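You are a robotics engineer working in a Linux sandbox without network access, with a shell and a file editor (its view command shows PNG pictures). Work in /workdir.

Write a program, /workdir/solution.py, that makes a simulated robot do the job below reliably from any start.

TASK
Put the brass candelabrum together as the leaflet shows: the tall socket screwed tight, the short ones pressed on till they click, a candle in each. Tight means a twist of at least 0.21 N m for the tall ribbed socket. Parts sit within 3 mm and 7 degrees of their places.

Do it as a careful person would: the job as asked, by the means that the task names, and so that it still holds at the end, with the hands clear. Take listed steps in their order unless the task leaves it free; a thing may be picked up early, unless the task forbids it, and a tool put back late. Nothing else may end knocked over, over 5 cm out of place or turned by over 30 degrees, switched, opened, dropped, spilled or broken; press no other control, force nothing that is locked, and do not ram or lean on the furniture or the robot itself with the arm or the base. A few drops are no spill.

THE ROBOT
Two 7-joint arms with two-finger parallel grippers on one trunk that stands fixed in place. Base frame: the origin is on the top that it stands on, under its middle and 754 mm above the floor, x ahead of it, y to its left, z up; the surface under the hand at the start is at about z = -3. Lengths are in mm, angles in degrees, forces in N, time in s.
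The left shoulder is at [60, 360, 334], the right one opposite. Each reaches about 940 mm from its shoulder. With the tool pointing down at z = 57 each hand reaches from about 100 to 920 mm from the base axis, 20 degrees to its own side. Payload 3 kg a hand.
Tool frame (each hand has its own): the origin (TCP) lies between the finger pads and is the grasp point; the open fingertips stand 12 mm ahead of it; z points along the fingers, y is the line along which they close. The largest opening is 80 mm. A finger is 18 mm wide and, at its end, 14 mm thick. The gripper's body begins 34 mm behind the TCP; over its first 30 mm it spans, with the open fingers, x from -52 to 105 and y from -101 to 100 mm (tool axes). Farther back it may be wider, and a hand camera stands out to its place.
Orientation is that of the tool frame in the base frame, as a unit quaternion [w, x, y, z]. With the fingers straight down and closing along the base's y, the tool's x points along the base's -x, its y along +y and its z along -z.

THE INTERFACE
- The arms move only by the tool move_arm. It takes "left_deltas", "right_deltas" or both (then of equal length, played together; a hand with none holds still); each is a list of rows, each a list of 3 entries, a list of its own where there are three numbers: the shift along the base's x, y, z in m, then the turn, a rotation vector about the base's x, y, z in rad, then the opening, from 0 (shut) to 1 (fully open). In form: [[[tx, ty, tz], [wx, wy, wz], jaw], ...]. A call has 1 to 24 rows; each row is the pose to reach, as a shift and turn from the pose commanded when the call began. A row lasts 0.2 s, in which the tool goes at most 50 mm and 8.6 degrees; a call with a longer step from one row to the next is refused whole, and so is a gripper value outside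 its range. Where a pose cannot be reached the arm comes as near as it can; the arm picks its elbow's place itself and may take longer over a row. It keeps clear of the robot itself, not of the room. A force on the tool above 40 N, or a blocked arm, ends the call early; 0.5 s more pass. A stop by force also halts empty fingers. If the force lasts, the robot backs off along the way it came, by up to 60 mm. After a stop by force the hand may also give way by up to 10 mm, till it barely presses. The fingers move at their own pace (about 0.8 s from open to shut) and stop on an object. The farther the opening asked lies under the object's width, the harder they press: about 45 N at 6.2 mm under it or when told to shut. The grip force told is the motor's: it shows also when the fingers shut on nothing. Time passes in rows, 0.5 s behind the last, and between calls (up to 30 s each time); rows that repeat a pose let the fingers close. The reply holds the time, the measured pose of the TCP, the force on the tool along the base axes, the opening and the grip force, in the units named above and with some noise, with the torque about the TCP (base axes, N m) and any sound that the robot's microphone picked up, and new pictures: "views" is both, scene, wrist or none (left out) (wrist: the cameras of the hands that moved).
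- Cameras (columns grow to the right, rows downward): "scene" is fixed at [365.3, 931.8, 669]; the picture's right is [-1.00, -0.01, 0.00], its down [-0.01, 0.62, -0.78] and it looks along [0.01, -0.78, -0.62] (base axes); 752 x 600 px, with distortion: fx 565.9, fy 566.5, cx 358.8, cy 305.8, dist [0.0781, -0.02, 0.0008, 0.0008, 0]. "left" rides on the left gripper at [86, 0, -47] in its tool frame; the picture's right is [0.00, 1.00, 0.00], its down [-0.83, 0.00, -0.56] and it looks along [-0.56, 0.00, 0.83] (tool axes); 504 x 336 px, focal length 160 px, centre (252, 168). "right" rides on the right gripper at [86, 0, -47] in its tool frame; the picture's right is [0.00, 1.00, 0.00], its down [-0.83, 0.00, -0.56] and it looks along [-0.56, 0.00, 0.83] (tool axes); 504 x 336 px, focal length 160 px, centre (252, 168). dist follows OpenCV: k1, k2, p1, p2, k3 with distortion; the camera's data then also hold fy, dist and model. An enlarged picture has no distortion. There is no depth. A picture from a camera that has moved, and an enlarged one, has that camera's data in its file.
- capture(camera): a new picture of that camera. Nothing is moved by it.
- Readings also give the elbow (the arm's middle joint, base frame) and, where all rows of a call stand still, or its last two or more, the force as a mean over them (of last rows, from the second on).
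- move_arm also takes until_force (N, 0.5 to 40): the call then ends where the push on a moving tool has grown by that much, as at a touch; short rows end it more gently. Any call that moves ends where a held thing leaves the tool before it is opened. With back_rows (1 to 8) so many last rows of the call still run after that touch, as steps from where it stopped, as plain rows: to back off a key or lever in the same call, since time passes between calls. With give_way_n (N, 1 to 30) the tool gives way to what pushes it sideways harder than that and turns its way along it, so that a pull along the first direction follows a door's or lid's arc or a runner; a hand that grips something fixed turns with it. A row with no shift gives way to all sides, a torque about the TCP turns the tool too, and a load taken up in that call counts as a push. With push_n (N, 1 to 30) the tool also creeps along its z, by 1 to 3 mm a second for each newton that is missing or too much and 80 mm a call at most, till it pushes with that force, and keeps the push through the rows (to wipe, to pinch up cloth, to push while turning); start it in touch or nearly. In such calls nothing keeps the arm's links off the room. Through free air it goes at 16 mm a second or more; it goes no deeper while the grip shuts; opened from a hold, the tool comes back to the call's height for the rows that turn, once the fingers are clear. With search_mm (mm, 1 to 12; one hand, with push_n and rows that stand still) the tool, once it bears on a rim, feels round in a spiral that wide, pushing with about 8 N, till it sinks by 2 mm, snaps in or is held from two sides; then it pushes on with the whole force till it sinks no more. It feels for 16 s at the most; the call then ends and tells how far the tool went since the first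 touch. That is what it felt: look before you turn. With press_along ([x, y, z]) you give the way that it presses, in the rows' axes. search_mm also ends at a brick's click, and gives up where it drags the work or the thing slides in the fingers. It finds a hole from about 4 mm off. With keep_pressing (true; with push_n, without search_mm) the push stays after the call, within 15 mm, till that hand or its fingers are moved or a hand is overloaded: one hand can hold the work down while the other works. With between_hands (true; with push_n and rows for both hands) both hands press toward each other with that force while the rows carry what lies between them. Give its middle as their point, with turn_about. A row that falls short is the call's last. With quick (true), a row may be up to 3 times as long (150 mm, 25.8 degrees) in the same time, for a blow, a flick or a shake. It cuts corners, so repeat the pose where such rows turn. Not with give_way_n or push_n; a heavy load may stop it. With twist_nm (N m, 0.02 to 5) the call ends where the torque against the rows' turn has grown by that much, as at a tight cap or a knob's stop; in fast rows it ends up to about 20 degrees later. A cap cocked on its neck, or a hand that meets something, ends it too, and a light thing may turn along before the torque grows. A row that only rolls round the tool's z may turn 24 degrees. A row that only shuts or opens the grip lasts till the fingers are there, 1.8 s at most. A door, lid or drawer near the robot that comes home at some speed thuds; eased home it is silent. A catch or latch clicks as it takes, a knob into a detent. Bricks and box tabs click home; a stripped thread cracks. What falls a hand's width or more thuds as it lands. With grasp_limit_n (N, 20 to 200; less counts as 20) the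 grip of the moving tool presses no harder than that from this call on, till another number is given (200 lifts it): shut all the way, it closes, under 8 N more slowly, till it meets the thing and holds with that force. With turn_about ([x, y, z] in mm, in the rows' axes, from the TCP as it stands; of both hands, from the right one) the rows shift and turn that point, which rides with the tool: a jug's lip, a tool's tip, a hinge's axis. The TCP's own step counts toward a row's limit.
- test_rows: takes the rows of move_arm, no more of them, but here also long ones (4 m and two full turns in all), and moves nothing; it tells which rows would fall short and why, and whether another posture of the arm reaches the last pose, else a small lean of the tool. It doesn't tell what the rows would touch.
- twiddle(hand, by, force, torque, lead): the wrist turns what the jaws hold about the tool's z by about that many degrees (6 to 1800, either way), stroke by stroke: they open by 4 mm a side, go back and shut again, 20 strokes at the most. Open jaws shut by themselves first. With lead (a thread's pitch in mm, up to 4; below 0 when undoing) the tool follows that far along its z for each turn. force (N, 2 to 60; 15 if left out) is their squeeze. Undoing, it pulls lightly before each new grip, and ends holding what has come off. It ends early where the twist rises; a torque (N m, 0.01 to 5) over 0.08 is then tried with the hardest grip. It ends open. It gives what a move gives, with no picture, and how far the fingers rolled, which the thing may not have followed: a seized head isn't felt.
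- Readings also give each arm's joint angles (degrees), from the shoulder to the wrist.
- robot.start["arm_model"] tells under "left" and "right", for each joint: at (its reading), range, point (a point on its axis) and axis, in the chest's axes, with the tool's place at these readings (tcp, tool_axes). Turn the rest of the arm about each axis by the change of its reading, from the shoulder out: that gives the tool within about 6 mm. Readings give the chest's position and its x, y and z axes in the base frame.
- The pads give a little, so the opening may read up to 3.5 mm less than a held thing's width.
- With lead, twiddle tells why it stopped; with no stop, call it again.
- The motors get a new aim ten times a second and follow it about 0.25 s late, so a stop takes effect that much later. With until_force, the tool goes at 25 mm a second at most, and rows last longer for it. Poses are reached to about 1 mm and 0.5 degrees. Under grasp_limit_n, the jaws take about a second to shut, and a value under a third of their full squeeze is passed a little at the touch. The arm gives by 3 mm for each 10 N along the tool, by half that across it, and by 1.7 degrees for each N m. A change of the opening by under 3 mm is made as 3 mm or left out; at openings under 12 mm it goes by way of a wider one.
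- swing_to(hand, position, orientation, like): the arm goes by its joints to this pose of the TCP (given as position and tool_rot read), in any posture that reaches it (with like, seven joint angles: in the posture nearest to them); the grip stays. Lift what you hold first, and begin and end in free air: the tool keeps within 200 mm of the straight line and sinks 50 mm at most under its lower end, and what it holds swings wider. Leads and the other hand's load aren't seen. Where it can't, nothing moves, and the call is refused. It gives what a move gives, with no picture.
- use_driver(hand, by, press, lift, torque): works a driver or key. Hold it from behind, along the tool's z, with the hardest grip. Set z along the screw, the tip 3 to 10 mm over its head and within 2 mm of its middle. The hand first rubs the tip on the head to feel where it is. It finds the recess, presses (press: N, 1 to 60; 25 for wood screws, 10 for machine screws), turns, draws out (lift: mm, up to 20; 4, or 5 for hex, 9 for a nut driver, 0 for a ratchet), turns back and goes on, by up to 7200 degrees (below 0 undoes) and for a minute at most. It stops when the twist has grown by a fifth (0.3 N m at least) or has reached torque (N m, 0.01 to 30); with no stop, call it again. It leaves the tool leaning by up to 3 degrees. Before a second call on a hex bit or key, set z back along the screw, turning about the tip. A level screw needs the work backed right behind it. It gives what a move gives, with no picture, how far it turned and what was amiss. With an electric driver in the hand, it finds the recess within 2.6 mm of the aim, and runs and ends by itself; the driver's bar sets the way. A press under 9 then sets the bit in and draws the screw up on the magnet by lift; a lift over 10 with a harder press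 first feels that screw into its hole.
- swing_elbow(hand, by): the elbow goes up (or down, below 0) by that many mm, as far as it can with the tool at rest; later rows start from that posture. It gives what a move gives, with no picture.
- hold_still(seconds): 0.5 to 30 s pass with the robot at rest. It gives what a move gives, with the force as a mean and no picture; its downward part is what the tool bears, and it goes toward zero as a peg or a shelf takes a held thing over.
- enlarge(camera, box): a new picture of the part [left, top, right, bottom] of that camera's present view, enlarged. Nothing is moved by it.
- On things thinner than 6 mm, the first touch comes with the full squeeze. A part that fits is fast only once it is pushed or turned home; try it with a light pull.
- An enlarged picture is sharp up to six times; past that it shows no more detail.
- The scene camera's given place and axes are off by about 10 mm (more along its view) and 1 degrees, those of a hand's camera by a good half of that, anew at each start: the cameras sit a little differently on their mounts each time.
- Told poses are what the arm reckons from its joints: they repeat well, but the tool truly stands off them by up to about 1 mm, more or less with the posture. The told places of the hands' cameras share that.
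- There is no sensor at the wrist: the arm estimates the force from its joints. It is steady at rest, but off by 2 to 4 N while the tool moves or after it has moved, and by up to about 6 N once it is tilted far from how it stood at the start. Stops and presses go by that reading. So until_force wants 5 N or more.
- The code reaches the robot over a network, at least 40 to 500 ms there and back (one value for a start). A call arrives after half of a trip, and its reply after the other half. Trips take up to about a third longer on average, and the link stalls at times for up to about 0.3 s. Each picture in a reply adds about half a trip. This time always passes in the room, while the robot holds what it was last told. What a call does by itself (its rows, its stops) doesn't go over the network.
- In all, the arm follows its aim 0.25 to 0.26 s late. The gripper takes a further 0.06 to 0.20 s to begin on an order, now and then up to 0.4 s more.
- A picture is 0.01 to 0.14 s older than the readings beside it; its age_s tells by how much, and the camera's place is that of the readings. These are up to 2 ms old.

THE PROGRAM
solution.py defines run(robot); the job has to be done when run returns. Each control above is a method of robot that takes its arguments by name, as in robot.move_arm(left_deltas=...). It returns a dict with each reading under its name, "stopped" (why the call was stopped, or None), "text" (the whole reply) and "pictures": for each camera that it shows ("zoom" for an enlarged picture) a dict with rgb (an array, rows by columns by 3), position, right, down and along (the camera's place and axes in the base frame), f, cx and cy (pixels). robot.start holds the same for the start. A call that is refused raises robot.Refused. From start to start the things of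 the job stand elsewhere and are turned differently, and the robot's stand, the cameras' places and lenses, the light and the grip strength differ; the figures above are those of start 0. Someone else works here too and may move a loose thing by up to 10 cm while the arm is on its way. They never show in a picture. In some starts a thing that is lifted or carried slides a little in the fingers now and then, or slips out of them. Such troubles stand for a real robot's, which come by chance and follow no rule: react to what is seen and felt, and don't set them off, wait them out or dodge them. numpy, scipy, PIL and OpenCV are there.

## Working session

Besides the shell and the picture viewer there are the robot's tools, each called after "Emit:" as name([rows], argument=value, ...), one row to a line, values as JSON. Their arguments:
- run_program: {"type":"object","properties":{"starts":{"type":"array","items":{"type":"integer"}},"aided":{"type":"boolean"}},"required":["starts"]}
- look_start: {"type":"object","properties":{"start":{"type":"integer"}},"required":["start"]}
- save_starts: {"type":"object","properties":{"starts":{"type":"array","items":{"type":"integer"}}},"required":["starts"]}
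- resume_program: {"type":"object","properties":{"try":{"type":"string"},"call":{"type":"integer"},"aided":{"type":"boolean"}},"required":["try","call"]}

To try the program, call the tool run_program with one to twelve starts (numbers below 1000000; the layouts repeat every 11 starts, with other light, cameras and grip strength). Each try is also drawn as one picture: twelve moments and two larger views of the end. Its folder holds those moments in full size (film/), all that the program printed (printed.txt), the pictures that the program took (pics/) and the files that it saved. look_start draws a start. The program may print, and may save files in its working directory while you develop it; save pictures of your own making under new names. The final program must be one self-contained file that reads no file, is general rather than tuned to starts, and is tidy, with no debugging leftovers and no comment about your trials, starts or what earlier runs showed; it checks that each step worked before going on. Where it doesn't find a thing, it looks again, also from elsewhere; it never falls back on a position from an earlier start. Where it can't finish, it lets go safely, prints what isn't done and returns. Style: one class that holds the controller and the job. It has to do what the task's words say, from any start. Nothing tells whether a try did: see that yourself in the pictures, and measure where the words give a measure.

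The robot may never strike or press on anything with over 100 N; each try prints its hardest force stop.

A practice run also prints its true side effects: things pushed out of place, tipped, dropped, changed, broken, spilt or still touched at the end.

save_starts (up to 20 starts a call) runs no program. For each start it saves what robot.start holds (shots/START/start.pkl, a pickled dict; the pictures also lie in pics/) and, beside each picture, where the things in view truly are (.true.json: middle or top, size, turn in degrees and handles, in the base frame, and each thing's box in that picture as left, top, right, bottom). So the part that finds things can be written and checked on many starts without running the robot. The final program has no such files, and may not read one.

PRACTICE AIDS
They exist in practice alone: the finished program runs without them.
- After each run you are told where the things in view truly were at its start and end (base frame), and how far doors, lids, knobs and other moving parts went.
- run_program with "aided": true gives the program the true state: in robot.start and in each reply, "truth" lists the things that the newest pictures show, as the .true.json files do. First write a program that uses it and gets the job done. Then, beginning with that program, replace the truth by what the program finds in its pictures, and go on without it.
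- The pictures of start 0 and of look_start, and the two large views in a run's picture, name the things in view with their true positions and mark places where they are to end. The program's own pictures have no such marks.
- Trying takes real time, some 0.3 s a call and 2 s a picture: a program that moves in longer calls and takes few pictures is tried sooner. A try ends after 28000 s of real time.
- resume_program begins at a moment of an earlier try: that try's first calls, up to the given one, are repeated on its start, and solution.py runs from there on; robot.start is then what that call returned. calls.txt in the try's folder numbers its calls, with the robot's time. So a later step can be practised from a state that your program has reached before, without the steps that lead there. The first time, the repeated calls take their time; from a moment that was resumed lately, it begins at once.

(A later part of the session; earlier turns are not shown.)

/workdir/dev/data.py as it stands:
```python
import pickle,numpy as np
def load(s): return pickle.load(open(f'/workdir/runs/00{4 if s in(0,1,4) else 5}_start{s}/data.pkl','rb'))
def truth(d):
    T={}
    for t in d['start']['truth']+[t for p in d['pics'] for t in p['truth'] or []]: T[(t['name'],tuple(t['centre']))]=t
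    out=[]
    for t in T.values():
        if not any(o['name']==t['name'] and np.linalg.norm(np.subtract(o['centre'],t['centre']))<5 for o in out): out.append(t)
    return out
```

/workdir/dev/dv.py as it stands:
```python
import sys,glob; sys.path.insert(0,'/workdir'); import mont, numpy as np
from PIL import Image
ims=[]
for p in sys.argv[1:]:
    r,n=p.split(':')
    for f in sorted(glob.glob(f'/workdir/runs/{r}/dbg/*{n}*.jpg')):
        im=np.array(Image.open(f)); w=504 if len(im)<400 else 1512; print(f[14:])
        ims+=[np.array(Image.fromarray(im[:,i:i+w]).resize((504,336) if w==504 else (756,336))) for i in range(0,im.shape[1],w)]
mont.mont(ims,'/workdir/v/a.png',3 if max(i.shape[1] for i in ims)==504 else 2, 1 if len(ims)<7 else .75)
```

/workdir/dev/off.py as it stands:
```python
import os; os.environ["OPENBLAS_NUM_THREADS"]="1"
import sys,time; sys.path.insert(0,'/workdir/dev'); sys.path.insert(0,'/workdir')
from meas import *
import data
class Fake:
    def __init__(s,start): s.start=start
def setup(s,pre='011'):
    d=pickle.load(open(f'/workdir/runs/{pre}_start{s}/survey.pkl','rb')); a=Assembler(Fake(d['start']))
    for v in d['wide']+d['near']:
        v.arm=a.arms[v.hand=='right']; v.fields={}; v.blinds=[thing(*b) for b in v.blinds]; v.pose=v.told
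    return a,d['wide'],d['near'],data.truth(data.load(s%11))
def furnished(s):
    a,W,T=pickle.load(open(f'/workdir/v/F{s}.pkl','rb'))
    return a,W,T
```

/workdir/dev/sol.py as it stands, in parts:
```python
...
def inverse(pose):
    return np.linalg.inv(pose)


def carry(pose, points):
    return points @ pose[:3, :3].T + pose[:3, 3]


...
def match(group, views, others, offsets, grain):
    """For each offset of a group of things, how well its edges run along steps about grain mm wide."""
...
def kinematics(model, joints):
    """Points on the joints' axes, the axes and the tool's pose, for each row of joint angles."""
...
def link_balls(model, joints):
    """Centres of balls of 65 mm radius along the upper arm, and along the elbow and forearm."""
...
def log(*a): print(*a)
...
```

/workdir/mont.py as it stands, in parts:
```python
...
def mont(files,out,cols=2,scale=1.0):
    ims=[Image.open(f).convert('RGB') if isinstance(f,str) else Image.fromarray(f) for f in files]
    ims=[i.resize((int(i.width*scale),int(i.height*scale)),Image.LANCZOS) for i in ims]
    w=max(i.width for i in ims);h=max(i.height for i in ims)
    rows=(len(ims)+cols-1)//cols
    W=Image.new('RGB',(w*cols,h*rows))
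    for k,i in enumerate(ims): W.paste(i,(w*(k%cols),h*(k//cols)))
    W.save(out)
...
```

Emit:
run_program(starts=[22,23,24,25,26,27,28,29,30,31,32])

```text
start 22: the program ran to its end; ended at 1703 s after 1135 calls; force stops 0; side effects: none; picture: runs/017_start22/film.png
truly, at the start (base frame, mm): candelabrum foot middle [377.0, 104.0, 80.0], turned -19.0 degrees; tall column middle [331.0, 477.0, 37.0], turned -99.0 degrees; brass ball middle [259.0, 553.0, 7.0], turned -135.0 degrees; curved arm middle [449.0, 358.0, 17.0], turned -99.0 degrees; curved arm middle [388.0, 367.0, 17.0], turned -99.0 degrees; drip pan middle [232.0, 289.0, 7.0], turned 140.0 degrees; short candle middle [381.0, -103.0, 52.0], turned -100.0 degrees; drip pan middle [323.0, 403.0, 7.0], turned -89.0 degrees; short candle middle [372.0, -154.0, 52.0], turned -100.0 degrees; drip pan middle [250.0, 378.0, 7.0], turned -99.0 degrees; short candle middle [363.0, -206.0, 52.0], turned -100.0 degrees; drip pan middle [306.0, 250.0, 7.0], turned -82.0 degrees; short candle middle [354.0, -257.0, 52.0], turned -100.0 degrees; drip pan middle [147.0, -272.0, 7.0], turned -179.0 degrees; short candle middle [345.0, -308.0, 52.0], turned -100.0 degrees; tall ribbed socket middle [316.0, -152.0, 19.0], turned -151.0 degrees
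truly, at the end (base frame, mm): candelabrum foot middle [377.0, 104.0, 80.0], turned -19.0 degrees; tall column middle [378.0, 104.0, 57.0], turned -148.0 degrees; brass ball middle [378.0, 104.0, 139.0], turned 104.0 degrees; curved arm middle [377.0, 104.0, 123.0], turned 72.0 degrees; curved arm middle [378.0, 104.0, 107.0], turned -19.0 degrees; drip pan middle [283.0, 137.0, 113.0], turned 166.0 degrees; short candle middle [283.0, 137.0, 177.0], turned -110.0 degrees; drip pan middle [472.0, 70.0, 113.0], turned -64.0 degrees; short candle middle [377.0, 104.0, 239.0], turned 11.0 degrees; short candle middle [472.0, 71.0, 177.0], turned -79.0 degrees; drip pan middle [377.0, 104.0, 159.0], turned -111.0 degrees; short candle middle [352.0, 7.0, 195.0], turned -32.0 degrees; drip pan middle [408.0, 198.0, 129.0], turned -15.0 degrees; short candle middle [408.0, 199.0, 193.0], turned -18.0 degrees; tall ribbed socket middle [377.0, 104.0, 185.0], turned 31.0 degrees; short socket middle [408.0, 199.0, 147.0], turned -13.0 degrees

start 23: the program ran to its end; ended at 590 s after 369 calls; force stops 0; side effects: branch cup0 on the floor; picture: runs/017_start23/film.png
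truly, at the start (base frame, mm): candelabrum foot middle [217.0, 102.0, 79.0], turned -35.0 degrees; tall column middle [321.0, 506.0, 37.0], turned -99.0 degrees; brass ball middle [221.0, 529.0, 17.0], turned -105.0 degrees; curved arm middle [439.0, 387.0, 17.0], turned -99.0 degrees; curved arm middle [378.0, 396.0, 17.0], turned -99.0 degrees; drip pan middle [315.0, 432.0, 6.0], turned -99.0 degrees; short candle middle [371.0, -75.0, 52.0], turned -98.0 degrees; drip pan middle [303.0, 358.0, 6.0], turned -99.0 degrees; short candle middle [364.0, -126.0, 52.0], turned -98.0 degrees; drip pan middle [199.0, 437.0, 5.0], turned -33.0 degrees; short candle middle [357.0, -178.0, 52.0], turned -98.0 degrees; drip pan middle [202.0, 342.0, 6.0], turned 159.0 degrees; short candle middle [350.0, -229.0, 52.0], turned -98.0 degrees; drip pan middle [175.0, -181.0, 6.0], turned -61.0 degrees; short candle middle [343.0, -281.0, 52.0], turned -98.0 degrees; tall ribbed socket middle [424.0, -234.0, 8.0], turned -1.0 degrees
truly, at the end (base frame, mm): candelabrum foot middle [217.0, 102.0, 79.0], turned -35.0 degrees; tall column middle [218.0, 102.0, 57.0], turned -178.0 degrees; brass ball middle [217.0, 102.0, 139.0], turned 134.0 degrees; curved arm middle [217.0, 102.0, 123.0], turned 55.0 degrees; curved arm middle [217.0, 102.0, 107.0], turned -37.0 degrees; drip pan middle [315.0, 432.0, 6.0], turned -99.0 degrees; short candle middle [371.0, -75.0, 52.0], turned -98.0 degrees; drip pan middle [217.0, 102.0, 158.0], turned -43.0 degrees; short candle middle [364.0, -126.0, 52.0], turned -98.0 degrees; drip pan middle [199.0, 437.0, 5.0], turned -32.0 degrees; short candle middle [357.0, -178.0, 52.0], turned -98.0 degrees; drip pan middle [202.0, 342.0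, 6.0], turned 159.0 degrees; short candle middle [421.0, 284.0, 52.0], turned -30.0 degrees; drip pan middle [175.0, -181.0, 6.0], turned -61.0 degrees; short candle middle [343.0, -281.0, 52.0], turned -98.0 degrees; tall ribbed socket middle [-1052.0, -1333.0, -743.0], turned 106.0 degrees
Not finished: the tall socket slipped out of the hand. Not in place: 4 x pan, 1 x tall socket, 4 x short socket, 5 x candle.

start 24: the program ran to its end; ended at 537 s after 384 calls; force stops 0; side effects: none; picture: runs/017_start24/film.png
truly, at the start (base frame, mm): candelabrum foot middle [226.0, -7.0, 87.0], turned 156.0 degrees; tall column middle [311.0, 377.0, 44.0], turned -95.0 degrees; brass ball middle [218.0, 454.0, 17.0], turned 176.0 degrees; curved arm middle [437.0, 266.0, 24.0], turned -95.0 degrees; curved arm middle [375.0, 271.0, 24.0], turned -95.0 degrees; drip pan middle [204.0, 222.0, 14.0], turned -122.0 degrees; short candle middle [393.0, -198.0, 59.0], turned -95.0 degrees; drip pan middle [303.0, 227.0, 14.0], turned -95.0 degrees; short candle middle [388.0, -250.0, 59.0], turned -95.0 degrees; drip pan middle [232.0, 363.0, 14.0], turned 169.0 degrees; short candle middle [384.0, -302.0, 59.0], turned -95.0 degrees; drip pan middle [278.0, 137.0, 11.0], turned -147.0 degrees; short candle middle [379.0, -354.0, 59.0], turned -95.0 degrees; drip pan middle [193.0, -250.0, 14.0], turned 73.0 degrees; short candle middle [375.0, -406.0, 59.0], turned -95.0 degrees; tall ribbed socket middle [328.0, -212.0, 26.0], turned -173.0 degrees
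truly, at the end (base frame, mm): candelabrum foot middle [226.0, -7.0, 87.0], turned 156.0 degrees; tall column middle [226.0, -8.0, 64.0], turned 0.0 degrees; brass ball middle [217.0, 454.0, 17.0], turned 176.0 degrees; curved arm middle [226.0, -7.0, 130.0], turned -113.0 degrees; curved arm middle [226.0, -7.0, 114.0], turned -24.0 degrees; drip pan middle [205.0, 222.0, 14.0], turned -122.0 degrees; short candle middle [393.0, -198.0, 59.0], turned -95.0 degrees; drip pan middle [303.0, 227.0, 14.0], turned -95.0 degrees; short candle middle [388.0, -250.0, 59.0], turned -95.0 degrees; drip pan middle [232.0, 363.0, 14.0], turned 169.0 degrees; short candle middle [384.0, -302.0, 59.0], turned -95.0 degrees; drip pan middle [278.0, 137.0, 11.0], turned -147.0 degrees; short candle middle [379.0, -354.0, 59.0], turned -95.0 degrees; drip pan middle [193.0, -250.0, 14.0], turned 73.0 degrees; short candle middle [375.0, -406.0, 59.0], turned -95.0 degrees; tall ribbed socket middle [328.0, -212.0, 26.0], turned -173.0 degrees
Not finished: the fingers met something on their way to the ball. Not in place: 1 x ball, 5 x pan, 1 x tall socket, 4 x short socket, 5 x candle.

start 25: the program ran to its end; ended at 818 s after 621 calls; force stops 0; side effects: none; picture: runs/017_start25/film.png
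truly, at the start (base frame, mm): candelabrum foot middle [296.0, 114.0, 78.0], turned -159.0 degrees; tall column middle [262.0, 520.0, 36.0], turned 156.0 degrees; brass ball middle [151.0, 545.0, 6.0], turned -168.0 degrees; curved arm middle [419.0, 389.0, 15.0], turned -91.0 degrees; curved arm middle [357.0, 390.0, 15.0], turned -91.0 degrees; drip pan middle [290.0, 416.0, 5.0], turned -91.0 degrees; short candle middle [409.0, -76.0, 51.0], turned -91.0 degrees; drip pan middle [289.0, 341.0, 5.0], turned -91.0 degrees; short candle middle [409.0, -128.0, 51.0], turned -91.0 degrees; drip pan middle [208.0, 406.0, 5.0], turned -90.0 degrees; short candle middle [408.0, -180.0, 51.0], turned -91.0 degrees; drip pan middle [270.0, 259.0, 5.0], turned -5.0 degrees; short candle middle [407.0, -232.0, 51.0], turned -91.0 degrees; drip pan middle [185.0, -103.0, 5.0], turned 39.0 degrees; short candle middle [407.0, -284.0, 51.0], turned -91.0 degrees; tall ribbed socket middle [345.0, -65.0, 17.0], turned 104.0 degrees
truly, at the end (base frame, mm): candelabrum foot middle [296.0, 114.0, 78.0], turned -159.0 degrees; tall column middle [296.0, 114.0, 56.0], turned 42.0 degrees; brass ball middle [151.0, 545.0, 6.0], turned -168.0 degrees; curved arm middle [297.0, 115.0, 121.0], turned -70.0 degrees; curved arm middle [296.0, 115.0, 105.0], turned -158.0 degrees; drip pan middle [290.0, 416.0, 5.0], turned -91.0 degrees; short candle middle [409.0, -76.0, 51.0], turned -91.0 degrees; drip pan middle [289.0, 341.0, 5.0], turned -91.0 degrees; short candle middle [409.0, -128.0, 51.0], turned -91.0 degrees; drip pan middle [208.0, 406.0, 5.0], turned -90.0 degrees; short candle middle [408.0, -180.0, 51.0], turned -91.0 degrees; drip pan middle [270.0, 259.0,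 5.0], turned -5.0 degrees; tall ribbed socket middle [345.0, -65.0, 17.0], turned 104.0 degrees; short socket middle [330.0, -198.0, 16.0], turned -133.0 degrees; spray bottle middle [394.0, -590.0, 125.0], turned -28.0 degrees
Not finished: no arm is in sight. Not in place: 1 x arm, 1 x ball, 5 x pan, 1 x tall socket, 4 x short socket, 5 x candle.

start 26: the program ran to its end; ended at 1357 s after 837 calls; force stops 0; side effects: none; picture: runs/017_start26/film.png
truly, at the start (base frame, mm): candelabrum foot middle [238.0, 105.0, 86.0], turned -3.0 degrees; tall column middle [217.0, 555.0, 33.0], turned 132.0 degrees; brass ball middle [205.0, 498.0, 23.0], turned -90.0 degrees; curved arm middle [411.0, 399.0, 23.0], turned -90.0 degrees; curved arm middle [349.0, 399.0, 23.0], turned -90.0 degrees; drip pan middle [281.0, 423.0, 13.0], turned -90.0 degrees; short candle middle [433.0, -64.0, 58.0], turned -90.0 degrees; drip pan middle [280.0, 307.0, 13.0], turned 74.0 degrees; short candle middle [433.0, -116.0, 58.0], turned -90.0 degrees; drip pan middle [162.0, 430.0, 10.0], turned 140.0 degrees; short candle middle [433.0, -168.0, 58.0], turned -90.0 degrees; drip pan middle [208.0, 326.0, 13.0], turned 60.0 degrees; short candle middle [432.0, -220.0, 58.0], turned -90.0 degrees; drip pan middle [127.0, -172.0, 3.0], turned -15.0 degrees; short candle middle [432.0, -272.0, 58.0], turned -90.0 degrees; tall ribbed socket middle [372.0, -46.0, 25.0], turned 145.0 degrees
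truly, at the end (base frame, mm): candelabrum foot middle [238.0, 105.0, 86.0], turned -3.0 degrees; tall column middle [238.0, 105.0, 63.0], turned 82.0 degrees; brass ball middle [205.0, 498.0, 23.0], turned -90.0 degrees; curved arm middle [238.0, 105.0, 142.0], turned -4.0 degrees; curved arm middle [238.0, 105.0, 113.0], turned -1.0 degrees; drip pan middle [281.0, 423.0, 13.0], turned -90.0 degrees; short candle middle [433.0, -64.0, 58.0], turned -90.0 degrees; drip pan middle [280.0, 307.0, 13.0], turned 74.0 degrees; short candle middle [433.0, -116.0, 58.0], turned -90.0 degrees; drip pan middle [162.0, 430.0, 10.0], turned 140.0 degrees; short candle middle [433.0, -168.0, 58.0], turned -90.0 degrees; drip pan middle [208.0, 326.0, 13.0], turned 60.0 degrees; short candle middle [432.0, -220.0, 58.0], turned -90.0 degrees; drip pan middle [127.0, -172.0, 3.0], turned -15.0 degrees; short candle middle [432.0, -272.0, 58.0], turned -90.0 degrees; tall ribbed socket middle [372.0, -46.0, 25.0], turned 145.0 degrees
Not finished: the arm does not sit in its place. Not in place: 2 x arm, 1 x ball, 5 x pan, 1 x tall socket, 4 x short socket, 5 x candle.

start 27: the program ran to its end; ended at 1370 s after 1000 calls; force stops 0; side effects: none; picture: runs/017_start27/film.png
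truly, at the start (base frame, mm): candelabrum foot middle [365.0, 78.0, 78.0], turned 157.0 degrees; tall column middle [240.0, 575.0, 25.0], turned 125.0 degrees; brass ball middle [328.0, 565.0, 8.0], turned -15.0 degrees; curved arm middle [477.0, 358.0, 15.0], turned -102.0 degrees; curved arm middle [398.0, 305.0, 15.0], turned 80.0 degrees; drip pan middle [428.0, 506.0, 5.0], turned -110.0 degrees; short candle middle [374.0, -86.0, 50.0], turned -102.0 degrees; drip pan middle [339.0, 337.0, 5.0], turned -102.0 degrees; short candle middle [363.0, -137.0, 50.0], turned -102.0 degrees; drip pan middle [269.0, 441.0, 5.0], turned 44.0 degrees; short candle middle [352.0, -188.0, 50.0], turned -102.0 degrees; drip pan middle [263.0, 359.0, 5.0], turned 39.0 degrees; short candle middle [342.0, -238.0, 50.0], turned -102.0 degrees; short candle middle [331.0, -289.0, 50.0], turned -102.0 degrees; tall ribbed socket middle [248.0, -84.0, 17.0], turned 166.0 degrees; short socket middle [273.0, -195.0, 15.0], turned -86.0 degrees
truly, at the end (base frame, mm): candelabrum foot middle [366.0, 78.0, 78.0], turned 157.0 degrees; tall column middle [366.0, 78.0, 55.0], turned 71.0 degrees; brass ball middle [365.0, 78.0, 137.0], turned -105.0 degrees; curved arm middle [365.0, 78.0, 121.0], turned 65.0 degrees; curved arm middle [365.0, 78.0, 105.0], turned -24.0 degrees; drip pan middle [409.0, 168.0, 127.0], turned 102.0 degrees; short candle middle [274.0, 119.0, 175.0], turned -54.0 degrees; drip pan middle [275.0, 119.0, 111.0], turned -126.0 degrees; short candle middle [365.0, 78.0, 237.0], turned -54.0 degrees; drip pan middle [457.0, 37.0, 111.0], turned 6.0 degrees; short candle middle [456.0, 37.0, 175.0], turned -39.0 degrees; drip pan middle [322.0, -12.0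, 127.0], turned 102.0 degrees; short candle middle [323.0, -13.0, 191.0], turned -40.0 degrees; drip pan middle [366.0, 78.0, 157.0], turned 24.0 degrees; short candle middle [408.0, 169.0, 191.0], turned -40.0 degrees; tall ribbed socket middle [366.0, 78.0, 183.0], turned -135.0 degrees

start 28: the program ran to its end; ended at 560 s after 550 calls; force stops 1, the hardest at 107 N; side effects: none; picture: runs/017_start28/film.png
truly, at the start (base frame, mm): candelabrum foot middle [230.0, 119.0, 80.0], turned -118.0 degrees; brass ball middle [261.0, 482.0, 17.0], turned -38.0 degrees; curved arm middle [397.0, 392.0, 17.0], turned -89.0 degrees; curved arm middle [335.0, 391.0, 17.0], turned -89.0 degrees; drip pan middle [267.0, 415.0, 7.0], turned -89.0 degrees; short candle middle [397.0, -74.0, 52.0], turned -89.0 degrees; drip pan middle [267.0, 340.0, 7.0], turned -89.0 degrees; short candle middle [398.0, -126.0, 52.0], turned -89.0 degrees; drip pan middle [197.0, 379.0, 7.0], turned -89.0 degrees; short candle middle [399.0, -178.0, 52.0], turned -89.0 degrees; drip pan middle [174.0, 292.0, 7.0], turned -154.0 degrees; short candle middle [399.0, -230.0, 52.0], turned -89.0 degrees; drip pan middle [207.0, -91.0, 7.0], turned -89.0 degrees; short candle middle [400.0, -282.0, 52.0], turned -89.0 degrees; tall ribbed socket middle [268.0, -110.0, 19.0], turned 121.0 degrees; short socket middle [330.0, -142.0, 17.0], turned -125.0 degrees
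truly, at the end (base frame, mm): candelabrum foot middle [200.0, 162.0, 80.0], turned -120.0 degrees; tall column middle [193.0, -159.0, 37.0], turned 123.0 degrees; brass ball middle [261.0, 482.0, 17.0], turned -38.0 degrees; curved arm middle [397.0, 392.0, 17.0], turned -89.0 degrees; curved arm middle [335.0, 391.0, 17.0], turned -89.0 degrees; drip pan middle [267.0, 415.0, 7.0], turned -89.0 degrees; short candle middle [397.0, -74.0, 52.0], turned -89.0 degrees; drip pan middle [267.0, 340.0, 7.0], turned -89.0 degrees; short candle middle [398.0, -126.0, 52.0], turned -89.0 degrees; drip pan middle [197.0, 379.0, 7.0], turned -89.0 degrees; short candle middle [399.0, -178.0, 52.0], turned -89.0 degrees; drip pan middle [174.0, 292.0, 7.0], turned -154.0 degrees; short candle middle [399.0, -230.0, 52.0], turned -89.0 degrees; drip pan middle [207.0, -91.0, 7.0], turned -89.0 degrees; short candle middle [400.0, -282.0, 52.0], turned -89.0 degrees; tall ribbed socket middle [270.0, -108.0, 19.0], turned 32.0 degrees
Not finished: the place for the column is not where it was. Not in place: 1 x column, 2 x arm, 1 x ball, 5 x pan, 1 x tall socket, 4 x short socket, 5 x candle.

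start 29: the program ran to its end; ended at 1707 s after 1169 calls; force stops 1, the hardest at 40 N; side effects: none; picture: runs/017_start29/film.png
truly, at the start (base frame, mm): candelabrum foot middle [250.0, 138.0, 81.0], turned 114.0 degrees; tall column middle [206.0, 523.0, 39.0], turned -27.0 degrees; brass ball middle [124.0, 507.0, 11.0], turned 19.0 degrees; curved arm middle [380.0, 407.0, 18.0], turned -91.0 degrees; curved arm middle [314.0, 365.0, 18.0], turned -97.0 degrees; drip pan middle [250.0, 433.0, 8.0], turned -91.0 degrees; short candle middle [371.0, -59.0, 54.0], turned -91.0 degrees; drip pan middle [224.0, 364.0, 8.0], turned 86.0 degrees; short candle middle [370.0, -111.0, 54.0], turned -91.0 degrees; drip pan middle [158.0, 426.0, 8.0], turned -176.0 degrees; short candle middle [370.0, -163.0, 54.0], turned -91.0 degrees; drip pan middle [169.0, 296.0, 8.0], turned 149.0 degrees; short candle middle [369.0, -215.0, 54.0], turned -91.0 degrees; short candle middle [369.0, -267.0, 54.0], turned -91.0 degrees; tall ribbed socket middle [317.0, -82.0, 20.0], turned -106.0 degrees; short socket middle [275.0, -153.0, 24.0], turned -91.0 degrees
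truly, at the end (base frame, mm): candelabrum foot middle [250.0, 138.0, 81.0], turned 114.0 degrees; tall column middle [250.0, 138.0, 59.0], turned -123.0 degrees; brass ball middle [250.0, 138.0, 141.0], turned -4.0 degrees; curved arm middle [250.0, 138.0, 124.0], turned -66.0 degrees; curved arm middle [250.0, 138.0, 108.0], turned -157.0 degrees; drip pan middle [341.0, 178.0, 114.0], turned -112.0 degrees; short candle middle [157.0, 100.0, 178.0], turned -7.0 degrees; drip pan middle [304.0, 306.0, 8.0], turned -98.0 degrees; short candle middle [341.0, 179.0, 179.0], turned -97.0 degrees; drip pan middle [210.0, 229.0, 130.0], turned 86.0 degrees; short candle middle [210.0, 229.0, 195.0], turned 10.0 degrees; drip pan middle [290.0, 46.0, 130.0], turned 126.0 degrees; short candle middle [290.0, 46.0, 195.0], turned -36.0 degrees; drip pan middle [249.0, 139.0, 160.0], turned -35.0 degrees; short candle middle [250.0, 138.0, 241.0], turned -156.0 degrees; tall ribbed socket middle [250.0, 138.0, 187.0], turned -67.0 degrees

start 30: the program crashed; ended at 321 s after 183 calls; force stops 0; side effects: branch arm1 is still touched; picture: runs/017_start30/film.png
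truly, at the start (base frame, mm): candelabrum foot middle [263.0, 109.0, 83.0], turned -109.0 degrees; tall column middle [262.0, 530.0, 40.0], turned 55.0 degrees; brass ball middle [202.0, 529.0, 20.0], turned -2.0 degrees; curved arm middle [422.0, 411.0, 20.0], turned -96.0 degrees; curved arm middle [360.0, 417.0, 20.0], turned -96.0 degrees; drip pan middle [295.0, 449.0, 10.0], turned -96.0 degrees; short candle middle [371.0, -52.0, 55.0], turned -96.0 degrees; drip pan middle [288.0, 374.0, 10.0], turned -96.0 degrees; short candle middle [366.0, -104.0, 55.0], turned -96.0 degrees; drip pan middle [189.0, 433.0, 10.0], turned -10.0 degrees; short candle middle [360.0, -156.0, 55.0], turned -96.0 degrees; drip pan middle [226.0, 291.0, 8.0], turned -50.0 degrees; short candle middle [355.0, -207.0, 55.0], turned -96.0 degrees; short candle middle [350.0, -259.0, 55.0], turned -96.0 degrees; tall ribbed socket middle [253.0, -68.0, 22.0], turned 89.0 degrees; short socket middle [310.0, -72.0, 20.0], turned -148.0 degrees
truly, at the end (base frame, mm): candelabrum foot middle [263.0, 109.0, 83.0], turned -109.0 degrees; tall column middle [263.0, 110.0, 60.0], turned 6.0 degrees; brass ball middle [202.0, 529.0, 20.0], turned -2.0 degrees; curved arm middle [422.0, 411.0, 20.0], turned -96.0 degrees; curved arm middle [252.0, 113.0, 222.0], turned -21.0 degrees; drip pan middle [295.0, 449.0, 10.0], turned -96.0 degrees; short candle middle [371.0, -52.0, 55.0], turned -96.0 degrees; drip pan middle [288.0, 374.0, 10.0], turned -96.0 degrees; short candle middle [366.0, -104.0, 55.0], turned -96.0 degrees; drip pan middle [189.0, 433.0, 10.0], turned -10.0 degrees; short candle middle [360.0, -156.0, 55.0], turned -96.0 degrees; drip pan middle [167.0, -31.0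, 10.0], turned -112.0 degrees; drip pan middle [73.0, -168.0, 0.0], turned 120.0 degrees; tall ribbed socket middle [255.0, -68.0, 21.0], turned 1.0 degrees; short socket middle [311.0, -75.0, 20.0], turned -60.0 degrees; short socket middle [168.0, -213.0, 20.0], turned -76.0 degrees
IndexError('list index out of range')

start 31: the program ran to its end; ended at 1665 s after 1341 calls; force stops 1, the hardest at 40 N; side effects: none; picture: runs/017_start31/film.png
truly, at the start (base frame, mm): candelabrum foot middle [379.0, 153.0, 80.0], turned 178.0 degrees; curved arm middle [435.0, 418.0, 18.0], turned -95.0 degrees; curved arm middle [373.0, 424.0, 18.0], turned -95.0 degrees; drip pan middle [314.0, 444.0, 7.0], turned -160.0 degrees; short candle middle [386.0, -46.0, 53.0], turned -95.0 degrees; drip pan middle [315.0, 371.0, 7.0], turned 78.0 degrees; short candle middle [381.0, -97.0, 53.0], turned -95.0 degrees; drip pan middle [219.0, 443.0, 7.0], turned 26.0 degrees; short candle middle [377.0, -149.0, 53.0], turned -95.0 degrees; drip pan middle [236.0, 333.0, 7.0], turned 142.0 degrees; short candle middle [372.0, -201.0, 53.0], turned -95.0 degrees; drip pan middle [254.0, -139.0, 7.0], turned -123.0 degrees; short candle middle [367.0, -253.0, 53.0], turned -95.0 degrees; tall ribbed socket middle [266.0, -9.0, 19.0], turned -154.0 degrees; short socket middle [321.0, -87.0, 18.0], turned -148.0 degrees; short socket middle [308.0, -209.0, 18.0], turned 152.0 degrees
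truly, at the end (base frame, mm): candelabrum foot middle [379.0, 153.0, 80.0], turned 177.0 degrees; tall column middle [379.0, 152.0, 58.0], turned -147.0 degrees; brass ball middle [379.0, 153.0, 140.0], turned -15.0 degrees; curved arm middle [379.0, 152.0, 108.0], turned 178.0 degrees; curved arm middle [379.0, 153.0, 124.0], turned -92.0 degrees; drip pan middle [375.0, 53.0, 129.0], turned 138.0 degrees; short candle middle [386.0, -46.0, 53.0], turned -95.0 degrees; drip pan middle [279.0, 157.0, 113.0], turned 121.0 degrees; short candle middle [381.0, -97.0, 53.0], turned -95.0 degrees; drip pan middle [383.0, 253.0, 129.0], turned 39.0 degrees; short candle middle [377.0, -149.0, 53.0], turned -95.0 degrees; drip pan middle [478.0, 149.0, 113.0], turned 142.0 degrees; short candle middle [372.0, -201.0, 53.0], turned -95.0 degrees; drip pan middle [379.0, 153.0, 159.0], turned -110.0 degrees; short candle middle [367.0, -253.0, 53.0], turned -95.0 degrees; tall ribbed socket middle [379.0, 153.0, 186.0], turned 39.0 degrees
Not finished: no short socket is in sight. Not in place: 1 x short socket, 5 x candle.

start 32: the program ran to its end; ended at 1293 s after 961 calls; force stops 0; side effects: none; picture: runs/017_start32/film.png
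truly, at the start (base frame, mm): candelabrum foot middle [261.0, 118.0, 84.0], turned 51.0 degrees; tall column middle [250.0, 626.0, 13.0], turned -28.0 degrees; brass ball middle [265.0, 515.0, 21.0], turned -104.0 degrees; curved arm middle [440.0, 369.0, 21.0], turned -104.0 degrees; curved arm middle [380.0, 384.0, 21.0], turned -104.0 degrees; drip pan middle [320.0, 424.0, 11.0], turned -104.0 degrees; short candle middle [323.0, -82.0, 56.0], turned -104.0 degrees; drip pan middle [309.0, 337.0, 11.0], turned -171.0 degrees; short candle middle [310.0, -133.0, 56.0], turned -104.0 degrees; drip pan middle [243.0, 451.0, 11.0], turned 39.0 degrees; short candle middle [298.0, -183.0, 56.0], turned -104.0 degrees; drip pan middle [193.0, 362.0, 11.0], turned 15.0 degrees; short candle middle [285.0, -234.0, 56.0], turned -104.0 degrees; drip pan middle [97.0, -66.0, 11.0], turned -85.0 degrees; short candle middle [273.0, -284.0, 56.0], turned -104.0 degrees; tall ribbed socket middle [272.0, -86.0, 23.0], turned -85.0 degrees
truly, at the end (base frame, mm): candelabrum foot middle [261.0, 118.0, 84.0], turned 51.0 degrees; tall column middle [261.0, 118.0, 61.0], turned 141.0 degrees; brass ball middle [261.0, 119.0, 143.0], turned 142.0 degrees; curved arm middle [261.0, 118.0, 111.0], turned -38.0 degrees; curved arm middle [261.0, 118.0, 127.0], turned -129.0 degrees; drip pan middle [262.0, 118.0, 163.0], turned -49.0 degrees; short candle middle [323.0, -82.0, 56.0], turned -104.0 degrees; drip pan middle [309.0, 338.0, 11.0], turned -171.0 degrees; short candle middle [310.0, -133.0, 56.0], turned -104.0 degrees; drip pan middle [340.0, 56.0, 117.0], turned -29.0 degrees; short candle middle [298.0, -183.0, 56.0], turned -104.0 degrees; drip pan middle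 [198.0, 41.0, 133.0], turned -24.0 degrees; short candle middle [285.0, -234.0, 56.0], turned -104.0 degrees; drip pan middle [183.0, 181.0, 117.0], turned 101.0 degrees; short candle middle [273.0, -284.0, 56.0], turned -104.0 degrees; tall ribbed socket middle [261.0, 118.0, 189.0], turned -177.0 degrees
Not finished: no pan is in sight. Not in place: 1 x pan, 4 x short socket, 5 x candle.
```

```bash
cd /workdir; cat > dev/tr.sh <<'E'
for d in /workdir/runs/$1_start*; do echo "$(basename $d): $(grep -h 'TROUBLE\|40 N limit\|make room' $d/log.txt | sed 's/ t[0-9]* c[0-9]*\]//; s/TROUBLE the //; s/   \. .*/ FORCE/; s/^\[//; s/ out of the hand//; s/is not where it was/gone/; s/does not sit in its place/nosit/' | tr '\n' ';' | cut -c1-600) end $(tail -1 $d/log.txt | cut -c1-18)"; done
E
sh dev/tr.sh 017; tail -12 runs/017_start30/log.txt | cut -c1-200; grep -h "limit" runs/017*/log.txt | cut -c1-330
```

```text
017_start22: 286 tall socket gone;509 arm fell short of its goal;604 pan gone;973 place for the candle gone; end [1135 t1703 c217] 
017_start23: 361 TROUBLE there is no way to bring the tall socket to its place; end [369 t589 c123]   
017_start24: 208 fingers met something on their way to the ball;241 fingers met something on their way to the ball;276 fingers met something on their way to the ball;311 fingers met something on their way to the ball;347 fingers met something on their way to the ball;380 fingers met something on their way to the ball; end [384 t537 c129]   
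017_start25: 147 TROUBLE no arm is in sight;231 TROUBLE no arm is in sight;345 arm nosit;457 TROUBLE no arm is in sight;536 TROUBLE no arm is in sight;617 TROUBLE no arm is in sight; end [621 t818 c404]   
017_start26: 147 arm nosit;237 arm nosit;386 arm nosit;533 arm nosit;683 arm nosit;832 arm nosit; end [837 t1357 c340]  
017_start27: 339 pan gone;445 pan gone;534 pan gone;763 short socket gone; end [1000 t1370 c147] 
017_start28: 72 make room pan [174.26 291.56   7.44] inf;131 place for the column gone;212 place for the column gone;293 place for the column gone;375 place for the column gone;457 place for the column gone;537 place for the column gone; end [550 t560 c104]   
017_start29: 218 place for the ball gone;522 arm fell short of its goal;691 TROUBLE stopped in row 7 (right hand): the force on the tool passed its limit at 40 N (the readings are from after the stop); the commanded pose is now the measured one;900 fingers did not close on the short socket; end [1169 t1707 c175] 
017_start30: 76 make room pan [226.53 289.61   8.62] inf;182 TROUBLE there is no way to bring the arm to its place; end 
017_start31: 221 place for the ball gone;287 fingers did not close on the ball;513 pan slipped;719 short socket slipped;828 short socket gone;967 TROUBLE no short socket is in sight;999 short socket gone;1086 TROUBLE no short socket is in sight;1169 TROUBLE no short socket is in sight;1253 TROUBLE no short socket is in sight;1336 TROUBLE no short socket is in sight; end [1341 t1665 c189] 
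017_start32: 310 tall socket slipped;583 TROUBLE no pan is in sight;623 pan gone;705 TROUBLE no pan is in sight;788 TROUBLE no pan is in sight;873 TROUBLE no pan is in sight;957 TROUBLE no pan is in sight; end [961 t1293 c213]  
               ~~~~~~~~^^^^^^^^^^^^^^^^^^^^^^^^^^^^^^^^^^^^^^^^^^^^^^^^^^^^^^^
  File "solution.py", line 1403, in add
    self.recover()
    ~~~~~~~~~~~~^^
  File "solution.py", line 1426, in recover
    self.free_hands()
    ~~~~~~~~~~~~~~~^^
  File "solution.py", line 1421, in free_hands
    self.set_down(arm, [poses[i] for i in np.argsort(onward)])
                        ~~~~~^^^
IndexError: list index out of range

[79 t129 c60]   . move_ar r 3  [146.9, 234.1, 91.9] F [-2.8, -1.4, -0.6] T [0.2, -0.29, -0.01] o 52.1 0.0 [ 52  32  32 128  35   2 -77] {'stopped': 'stopped in row 3 (right hand): the force on the tool passed its limit at 107 N (the readings are from after the stop)', 'stops so far': '1, the hardest at 107 N'}
[691 t1056 c130]   . move_ar r 10 {'push_n': 30, 'press_along': [0, 0, -1]} [158.5, 99.9, 144.7] F [0.5, -1.9, 2.5] T [0.19, 0.01, -0.03] o 29.1 28.8 [ 49  12  28 133   0  50  23] {'stopped': 'stopped in row 7 (right hand): the force on the tool passed its limit at 40 N (the readings are from after the stop)', 'heard': 'snap', '
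[691 t1056 c130] TROUBLE stopped in row 7 (right hand): the force on the tool passed its limit at 40 N (the readings are from after the stop); the commanded pose is now the measured one
[442 t571 c86]   . twiddle l 0 {'by': 1800, 'force': 20, 'torque': 0.294, 'lead': 1.25} [378.5, 153.0, 209.2] F [-0.9, 0.6, 2.7] T [-0.15, 0.15, -0.2] o 29.1 13.7 [ 22 -17  12 157   5  40 -19] {'stopped': 'the force on the tool passed its limit at 40 N (the readings are from after the stop)', 'stops so far': '1, the hardest at 4
```

```bash
cd /workdir; cat > dev/lg.py <<'E'
import sys,re
r,a,b=sys.argv[1],int(sys.argv[2]),int(sys.argv[3]); mv=len(sys.argv)>4
for l in open(f'/workdir/runs/{r}/log.txt'):
    m=re.match(r'\[(\d+) t\d+ c\d+\] (.*)',l)
    if m and a<=int(m[1])<=b and (mv or not m[2].startswith('  .')):
        t=m[2].replace('  . move_ar ','.').replace('stopped in ','').replace("'stopped': ",'').replace(" hand out of reach, approached as far as the arm can",' SHORT').replace("'",'').replace(', ',' ')
        if mv and sys.argv[4]!='t': t=re.sub(r' T \[.*?\]','',t)
        print(m[1],re.sub(' +',' ',t)[:260])
E
python3 dev/lg.py 017_start28 60 82 m; grep -n "identify\|coarse" runs/017_start28/log.txt | head -24 | cut -c1-200; python3 dev/dv.py 017_start28:square 017_start28:furn
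```

```text
60  . swing_e l 0 {by: 200} [330.0 121.1 349.2] F [-0.8 1.0 0.5] o 39.9 0.1 [ 15 -34 16 147 27 73 63] {left SHORT: row 1}
62 .l 16 [429.7 660.4 420.2] F [0.6 -1.3 1.1] o 39.9 0.1 [-14 -16 -23 122 -6 74 6] 
62 coarse mount [-0. 0.55 -1.92]
62 coarse mount [-1.42 2.5 -3.43]
62 coarse [(0.7102276430769164 array([292.32 389.46 -8.44]) 0.6168500613254233) (0.6979621225213783 array([ 298.43 -179.55 -7.74]) 0.5411504086470087) (0.45175249069248263 array([230.05 118.84 -7.41]) -27.85414072620738)]
62 identify [482. 462. 0.57] column 0.00 [454. 466. 28.] [0. 0. 1.]
62 identify [ 95. -219. 0.95] short socket 0.54 [ 99.62 -212.97 8.36] [ 0.44 -0.9 0. ]
62 identify [ 344. -276. 10.95] short socket 0.66 [ 342.81 -274.26 18.06] [ 0.92 -0.39 -0. ]
62 identify [131. 480. 0.57] column 0.68 [125. 483.73 27.49] [-0. 0. 1.]
62 identify [206. -87. 10.95] pan 0.64 [207.58 -90.35 7.42] [-0. 0. 1.]
62 identify [194. 381. 10.57] pan 0.57 [197.13 378.65 7.44] [0. 0. 1.]
62 identify [263. 342. 10.57] pan 0.61 [267.72 339.62 7.61] [0. 0. 1.]
62 identify [161. 294. 10.57] pan 0.67 [174.26 291.56 7.44] [0. 0. 1.]
62 identify [398. 288. 10.57] pan 0.35 [398.4 311.11 24.61] [-1. -0.06 -0. ]
62 identify [338. 288. 10.57] arm 0.00 [335.3 290.7 17.75] [0. 0. 1.]
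62 identify [263. 417. 10.57] pan 0.53 [266.66 414.39 7.38] [0. 0. 1.]
62 identify [260. 477. 10.57] ball 0.72 [260.96 481.33 17.72] [-0. 0. 1.]
62 identify [ 326. -150. 10.95] short socket 0.60 [ 329.86 -141.89 18.21] [ 0.54 0.84 -0. ]
62 identify [398. 381. 10.57] arm 0.56 [396.85 390.81 17.35] [-0. -0. 1.]
62 identify [ 263. -108. 10.95] tall socket 0.69 [ 268.15 -109.49 19.26] [-0.53 0.85 -0. ]
62 identify [338. 384. 10.57] arm 0.58 [335.04 390.17 17.31] [0. 0. 1.]
62 identify [ 266. -171. 10.95] short socket 0.64 [ 265.36 -162.81 18.17] [-0.15 0.99 -0. ]
64 .l 21 [251.9 105.8 211.0] F [1.0 0.5 -0.2] o 39.9 0.0 [ 37 -32 19 168 14 43 13] 
67 .l 4 [254.6 119.2 210.1] F [-0.3 -0.6 0.7] o 39.9 0.1 [ 31 -34 24 169 19 44 37] 
69  . swing_e l 0 {by: 200} [254.7 119.1 210.2] F [-0.2 0.5 0.0] o 39.9 0.0 [ 42 -32 11 170 9 43 44] {left SHORT: row 1}
71 .l 5 [251.9 131.4 211.1] F [-0.2 -0.2 -0.1] o 39.9 0.1 [ 36 -36 17 171 14 44 70] 
72 square [56.22 61.93 22.69]
72 make room pan [174.26 291.56 7.44] inf
72 plan pan right 19.7 [176.61 287.51 19.74] z [-0.25 0.43 -0.87] x [ 0.44 -0.75 -0.49] lean 35 to [ 193.73 -180.37 3.19] [0. 0. 1.]
74 .l 18 [430.1 659.4 419.7] F [-0.4 -0.6 1.2] o 39.9 0.0 [ -1 -18 -34 122 -10 74 10] 
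76 .r 24 [525.9 15.3 357.0] F [0.3 -2.4 -1.0] o 52.1 0.1 [ 22 2 13 116 18 51 -43] 
77 .r 24 [149.7 233.8 288.1] F [-2.0 -1.5 1.5] o 52.1 0.0 [ 44 5 36 128 34 29 -68] 
78 .r 24 [149.5 232.9 98.3] F [-6.4 -10.0 10.7] o 52.1 0.0 [ 49 31 34 128 35 4 -79] 
79 .r 3 [146.9 234.1 91.9] F [-2.8 -1.4 -0.6] o 52.1 0.0 [ 52 32 32 128 35 2 -77] {row 3 (right hand): the force on the tool passed its limit at 107 N (the readings are from after the stop) stops so far: 1 the hardest at 107 N}
80 .r 3 [151.8 225.0 108.7] F [-0.4 -2.5 -0.4] o 52.1 0.0 [ 47 29 35 130 36 4 -78] {stops so far: 1 the hardest at 107 N}
82 .r 24 [493.3 42.6 217.7] F [-1.5 -2.4 -0.8] o 52.1 0.0 [ 27 11 14 127 27 31 -54] {stops so far: 1 the hardest at 107 N}
17:[62 t49 c1] coarse mount [-0.    0.55 -1.92]
18:[62 t49 c1] coarse mount [-1.42  2.5  -3.43]
19:[62 t49 c3] coarse [(0.7102276430769164, array([292.32, 389.46,  -8.44]), 0.6168500613254233), (0.6979621225213783, array([ 298.43, -179.55,   -7.74]), 0.5411504086470087), (0.45175249069248263, ar
20:[62 t49 c8] identify [482.   462.     0.57] column 0.00 [454. 466.  28.] [0. 0. 1.]
21:[62 t49 c11] identify [  95.   -219.      0.95] short socket 0.54 [  99.62 -212.97    8.36] [ 0.44 -0.9   0.  ]
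22:[62 t49 c13] identify [ 344.   -276.     10.95] short socket 0.66 [ 342.81 -274.26   18.06] [ 0.92 -0.39 -0.  ]
23:[62 t49 c16] identify [131.   480.     0.57] column 0.68 [125.   483.73  27.49] [-0.  0.  1.]
24:[62 t49 c18] identify [206.   -87.    10.95] pan 0.64 [207.58 -90.35   7.42] [-0.  0.  1.]
25:[62 t49 c20] identify [194.   381.    10.57] pan 0.57 [197.13 378.65   7.44] [0. 0. 1.]
26:[62 t49 c23] identify [263.   342.    10.57] pan 0.61 [267.72 339.62   7.61] [0. 0. 1.]
27:[62 t49 c27] identify [161.   294.    10.57] pan 0.67 [174.26 291.56   7.44] [0. 0. 1.]
28:[62 t49 c30] identify [398.   288.    10.57] pan 0.35 [398.4  311.11  24.61] [-1.   -0.06 -0.  ]
29:[62 t49 c32] identify [338.   288.    10.57] arm 0.00 [335.3  290.7   17.75] [0. 0. 1.]
30:[62 t49 c34] identify [263.   417.    10.57] pan 0.53 [266.66 414.39   7.38] [0. 0. 1.]
31:[62 t49 c36] identify [260.   477.    10.57] ball 0.72 [260.96 481.33  17.72] [-0.  0.  1.]
32:[62 t49 c38] identify [ 326.   -150.     10.95] short socket 0.60 [ 329.86 -141.89   18.21] [ 0.54  0.84 -0.  ]
33:[62 t49 c39] identify [398.   381.    10.57] arm 0.56 [396.85 390.81  17.35] [-0. -0.  1.]
34:[62 t49 c41] identify [ 263.   -108.     10.95] tall socket 0.69 [ 268.15 -109.49   19.26] [-0.53  0.85 -0.  ]
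35:[62 t49 c42] identify [338.   384.    10.57] arm 0.58 [335.04 390.17  17.31] [0. 0. 1.]
36:[62 t49 c43] identify [ 266.   -171.     10.95] short socket 0.64 [ 265.36 -162.81   18.17] [-0.15  0.99 -0.  ]
017_start28/dbg/0065_002_square.jpg
017_start28/dbg/0068_003_square.jpg
017_start28/dbg/0072_004_square.jpg
017_start28/dbg/0062_001_furniture.jpg
```

```bash
cd /workdir/dev; ls ../runs/017_start28/film ../runs/006_start8/pics | head -60 | tr '\n' ' '; python3 - <<'E'
from off import *
d=pickle.load(open('/workdir/runs/017_start28/state/'+sorted(os.listdir('/workdir/runs/017_start28/state'))[0],'rb'))
m=d['arms'][1].model; J=np.array([[49,31,34,128,35,4,-79.]]); P,A,T=kinematics(m,J); top=np.array([230,119,168.])
print(T[0],carry(inverse(T[0]),top)); print('wrist',P[0,4],'a5',A[0,4],'a6',A[0,5],'a7',A[0,6]); r=top-P[0,4]; print(r@A[0,4],r@A[0,5],r@np.cross(A[0,4],A[0,5]))
print(np.linalg.norm(link_balls(m,J)[1][0]-top,axis=1)-65)
from PIL import Image
ims=[]
for s in (22,25,28,29,31,32):
    im=Image.open(f'/workdir/runs/017_start{s}/pics/000_scene.png'); ims+=[np.array(im.resize((500,400)))]
mont.mont([np.clip(i*1.4,0,255).astype(np.uint8) for i in ims],'/workdir/v/a.png',3)
E
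```

```text
../runs/006_start8/pics: 000_left.json 000_left.png 000_right.json 000_right.png 000_scene.json 000_scene.png 007_zoom.json 007_zoom.png 008_zoom.json 008_zoom.png 011_zoom.json 011_zoom.png 012_zoom.json 012_zoom.png 018_zoom.json 018_zoom.png 019_zoom.json 019_zoom.png 022_zoom.json 022_zoom.png 023_zoom.json 023_zoom.png 025_zoom.json 025_zoom.png 026_zoom.json 026_zoom.png 030_zoom.json 030_zoom.png 031_zoom.json 031_zoom.png 032_zoom.json 032_zoom.png 034_zoom.json 034_zoom.png 035_zoom.json 035_zoom.png 036_zoom.json 036_zoom.png 039_zoom.json 039_zoom.png 040_zoom.json 040_zoom.png 041_zoom.json 041_zoom.png 046_zoom.json 046_zoom.png 047_zoom.json 047_zoom.png 052_zoom.json 052_zoom.png 053_zoom.json 053_zoom.png 058_zoom.json 058_zoom.png 059_zoom.json 059_zoom.png 064_zoom.json 064_zoom.png 065_zoom.json [[  0.44  -0.87  -0.23 148.23]
 [ -0.75  -0.5    0.43 234.57]
 [ -0.49  -0.02  -0.87 101.03]
 [  0.     0.     0.     1.  ]] [  90.87  -14.45 -126.74]
wrist [127.98  89.95 272.1 ] a5 [-0.17  0.47 -0.86] a6 [-0.6   0.64  0.47] a7 [-0.23  0.43 -0.87]
86.00103300549605 -91.91747492411395 79.03060779344678
[420.24 442.13  83.63 209.25 292.2  368.31 134.64 179.99 232.24]
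```

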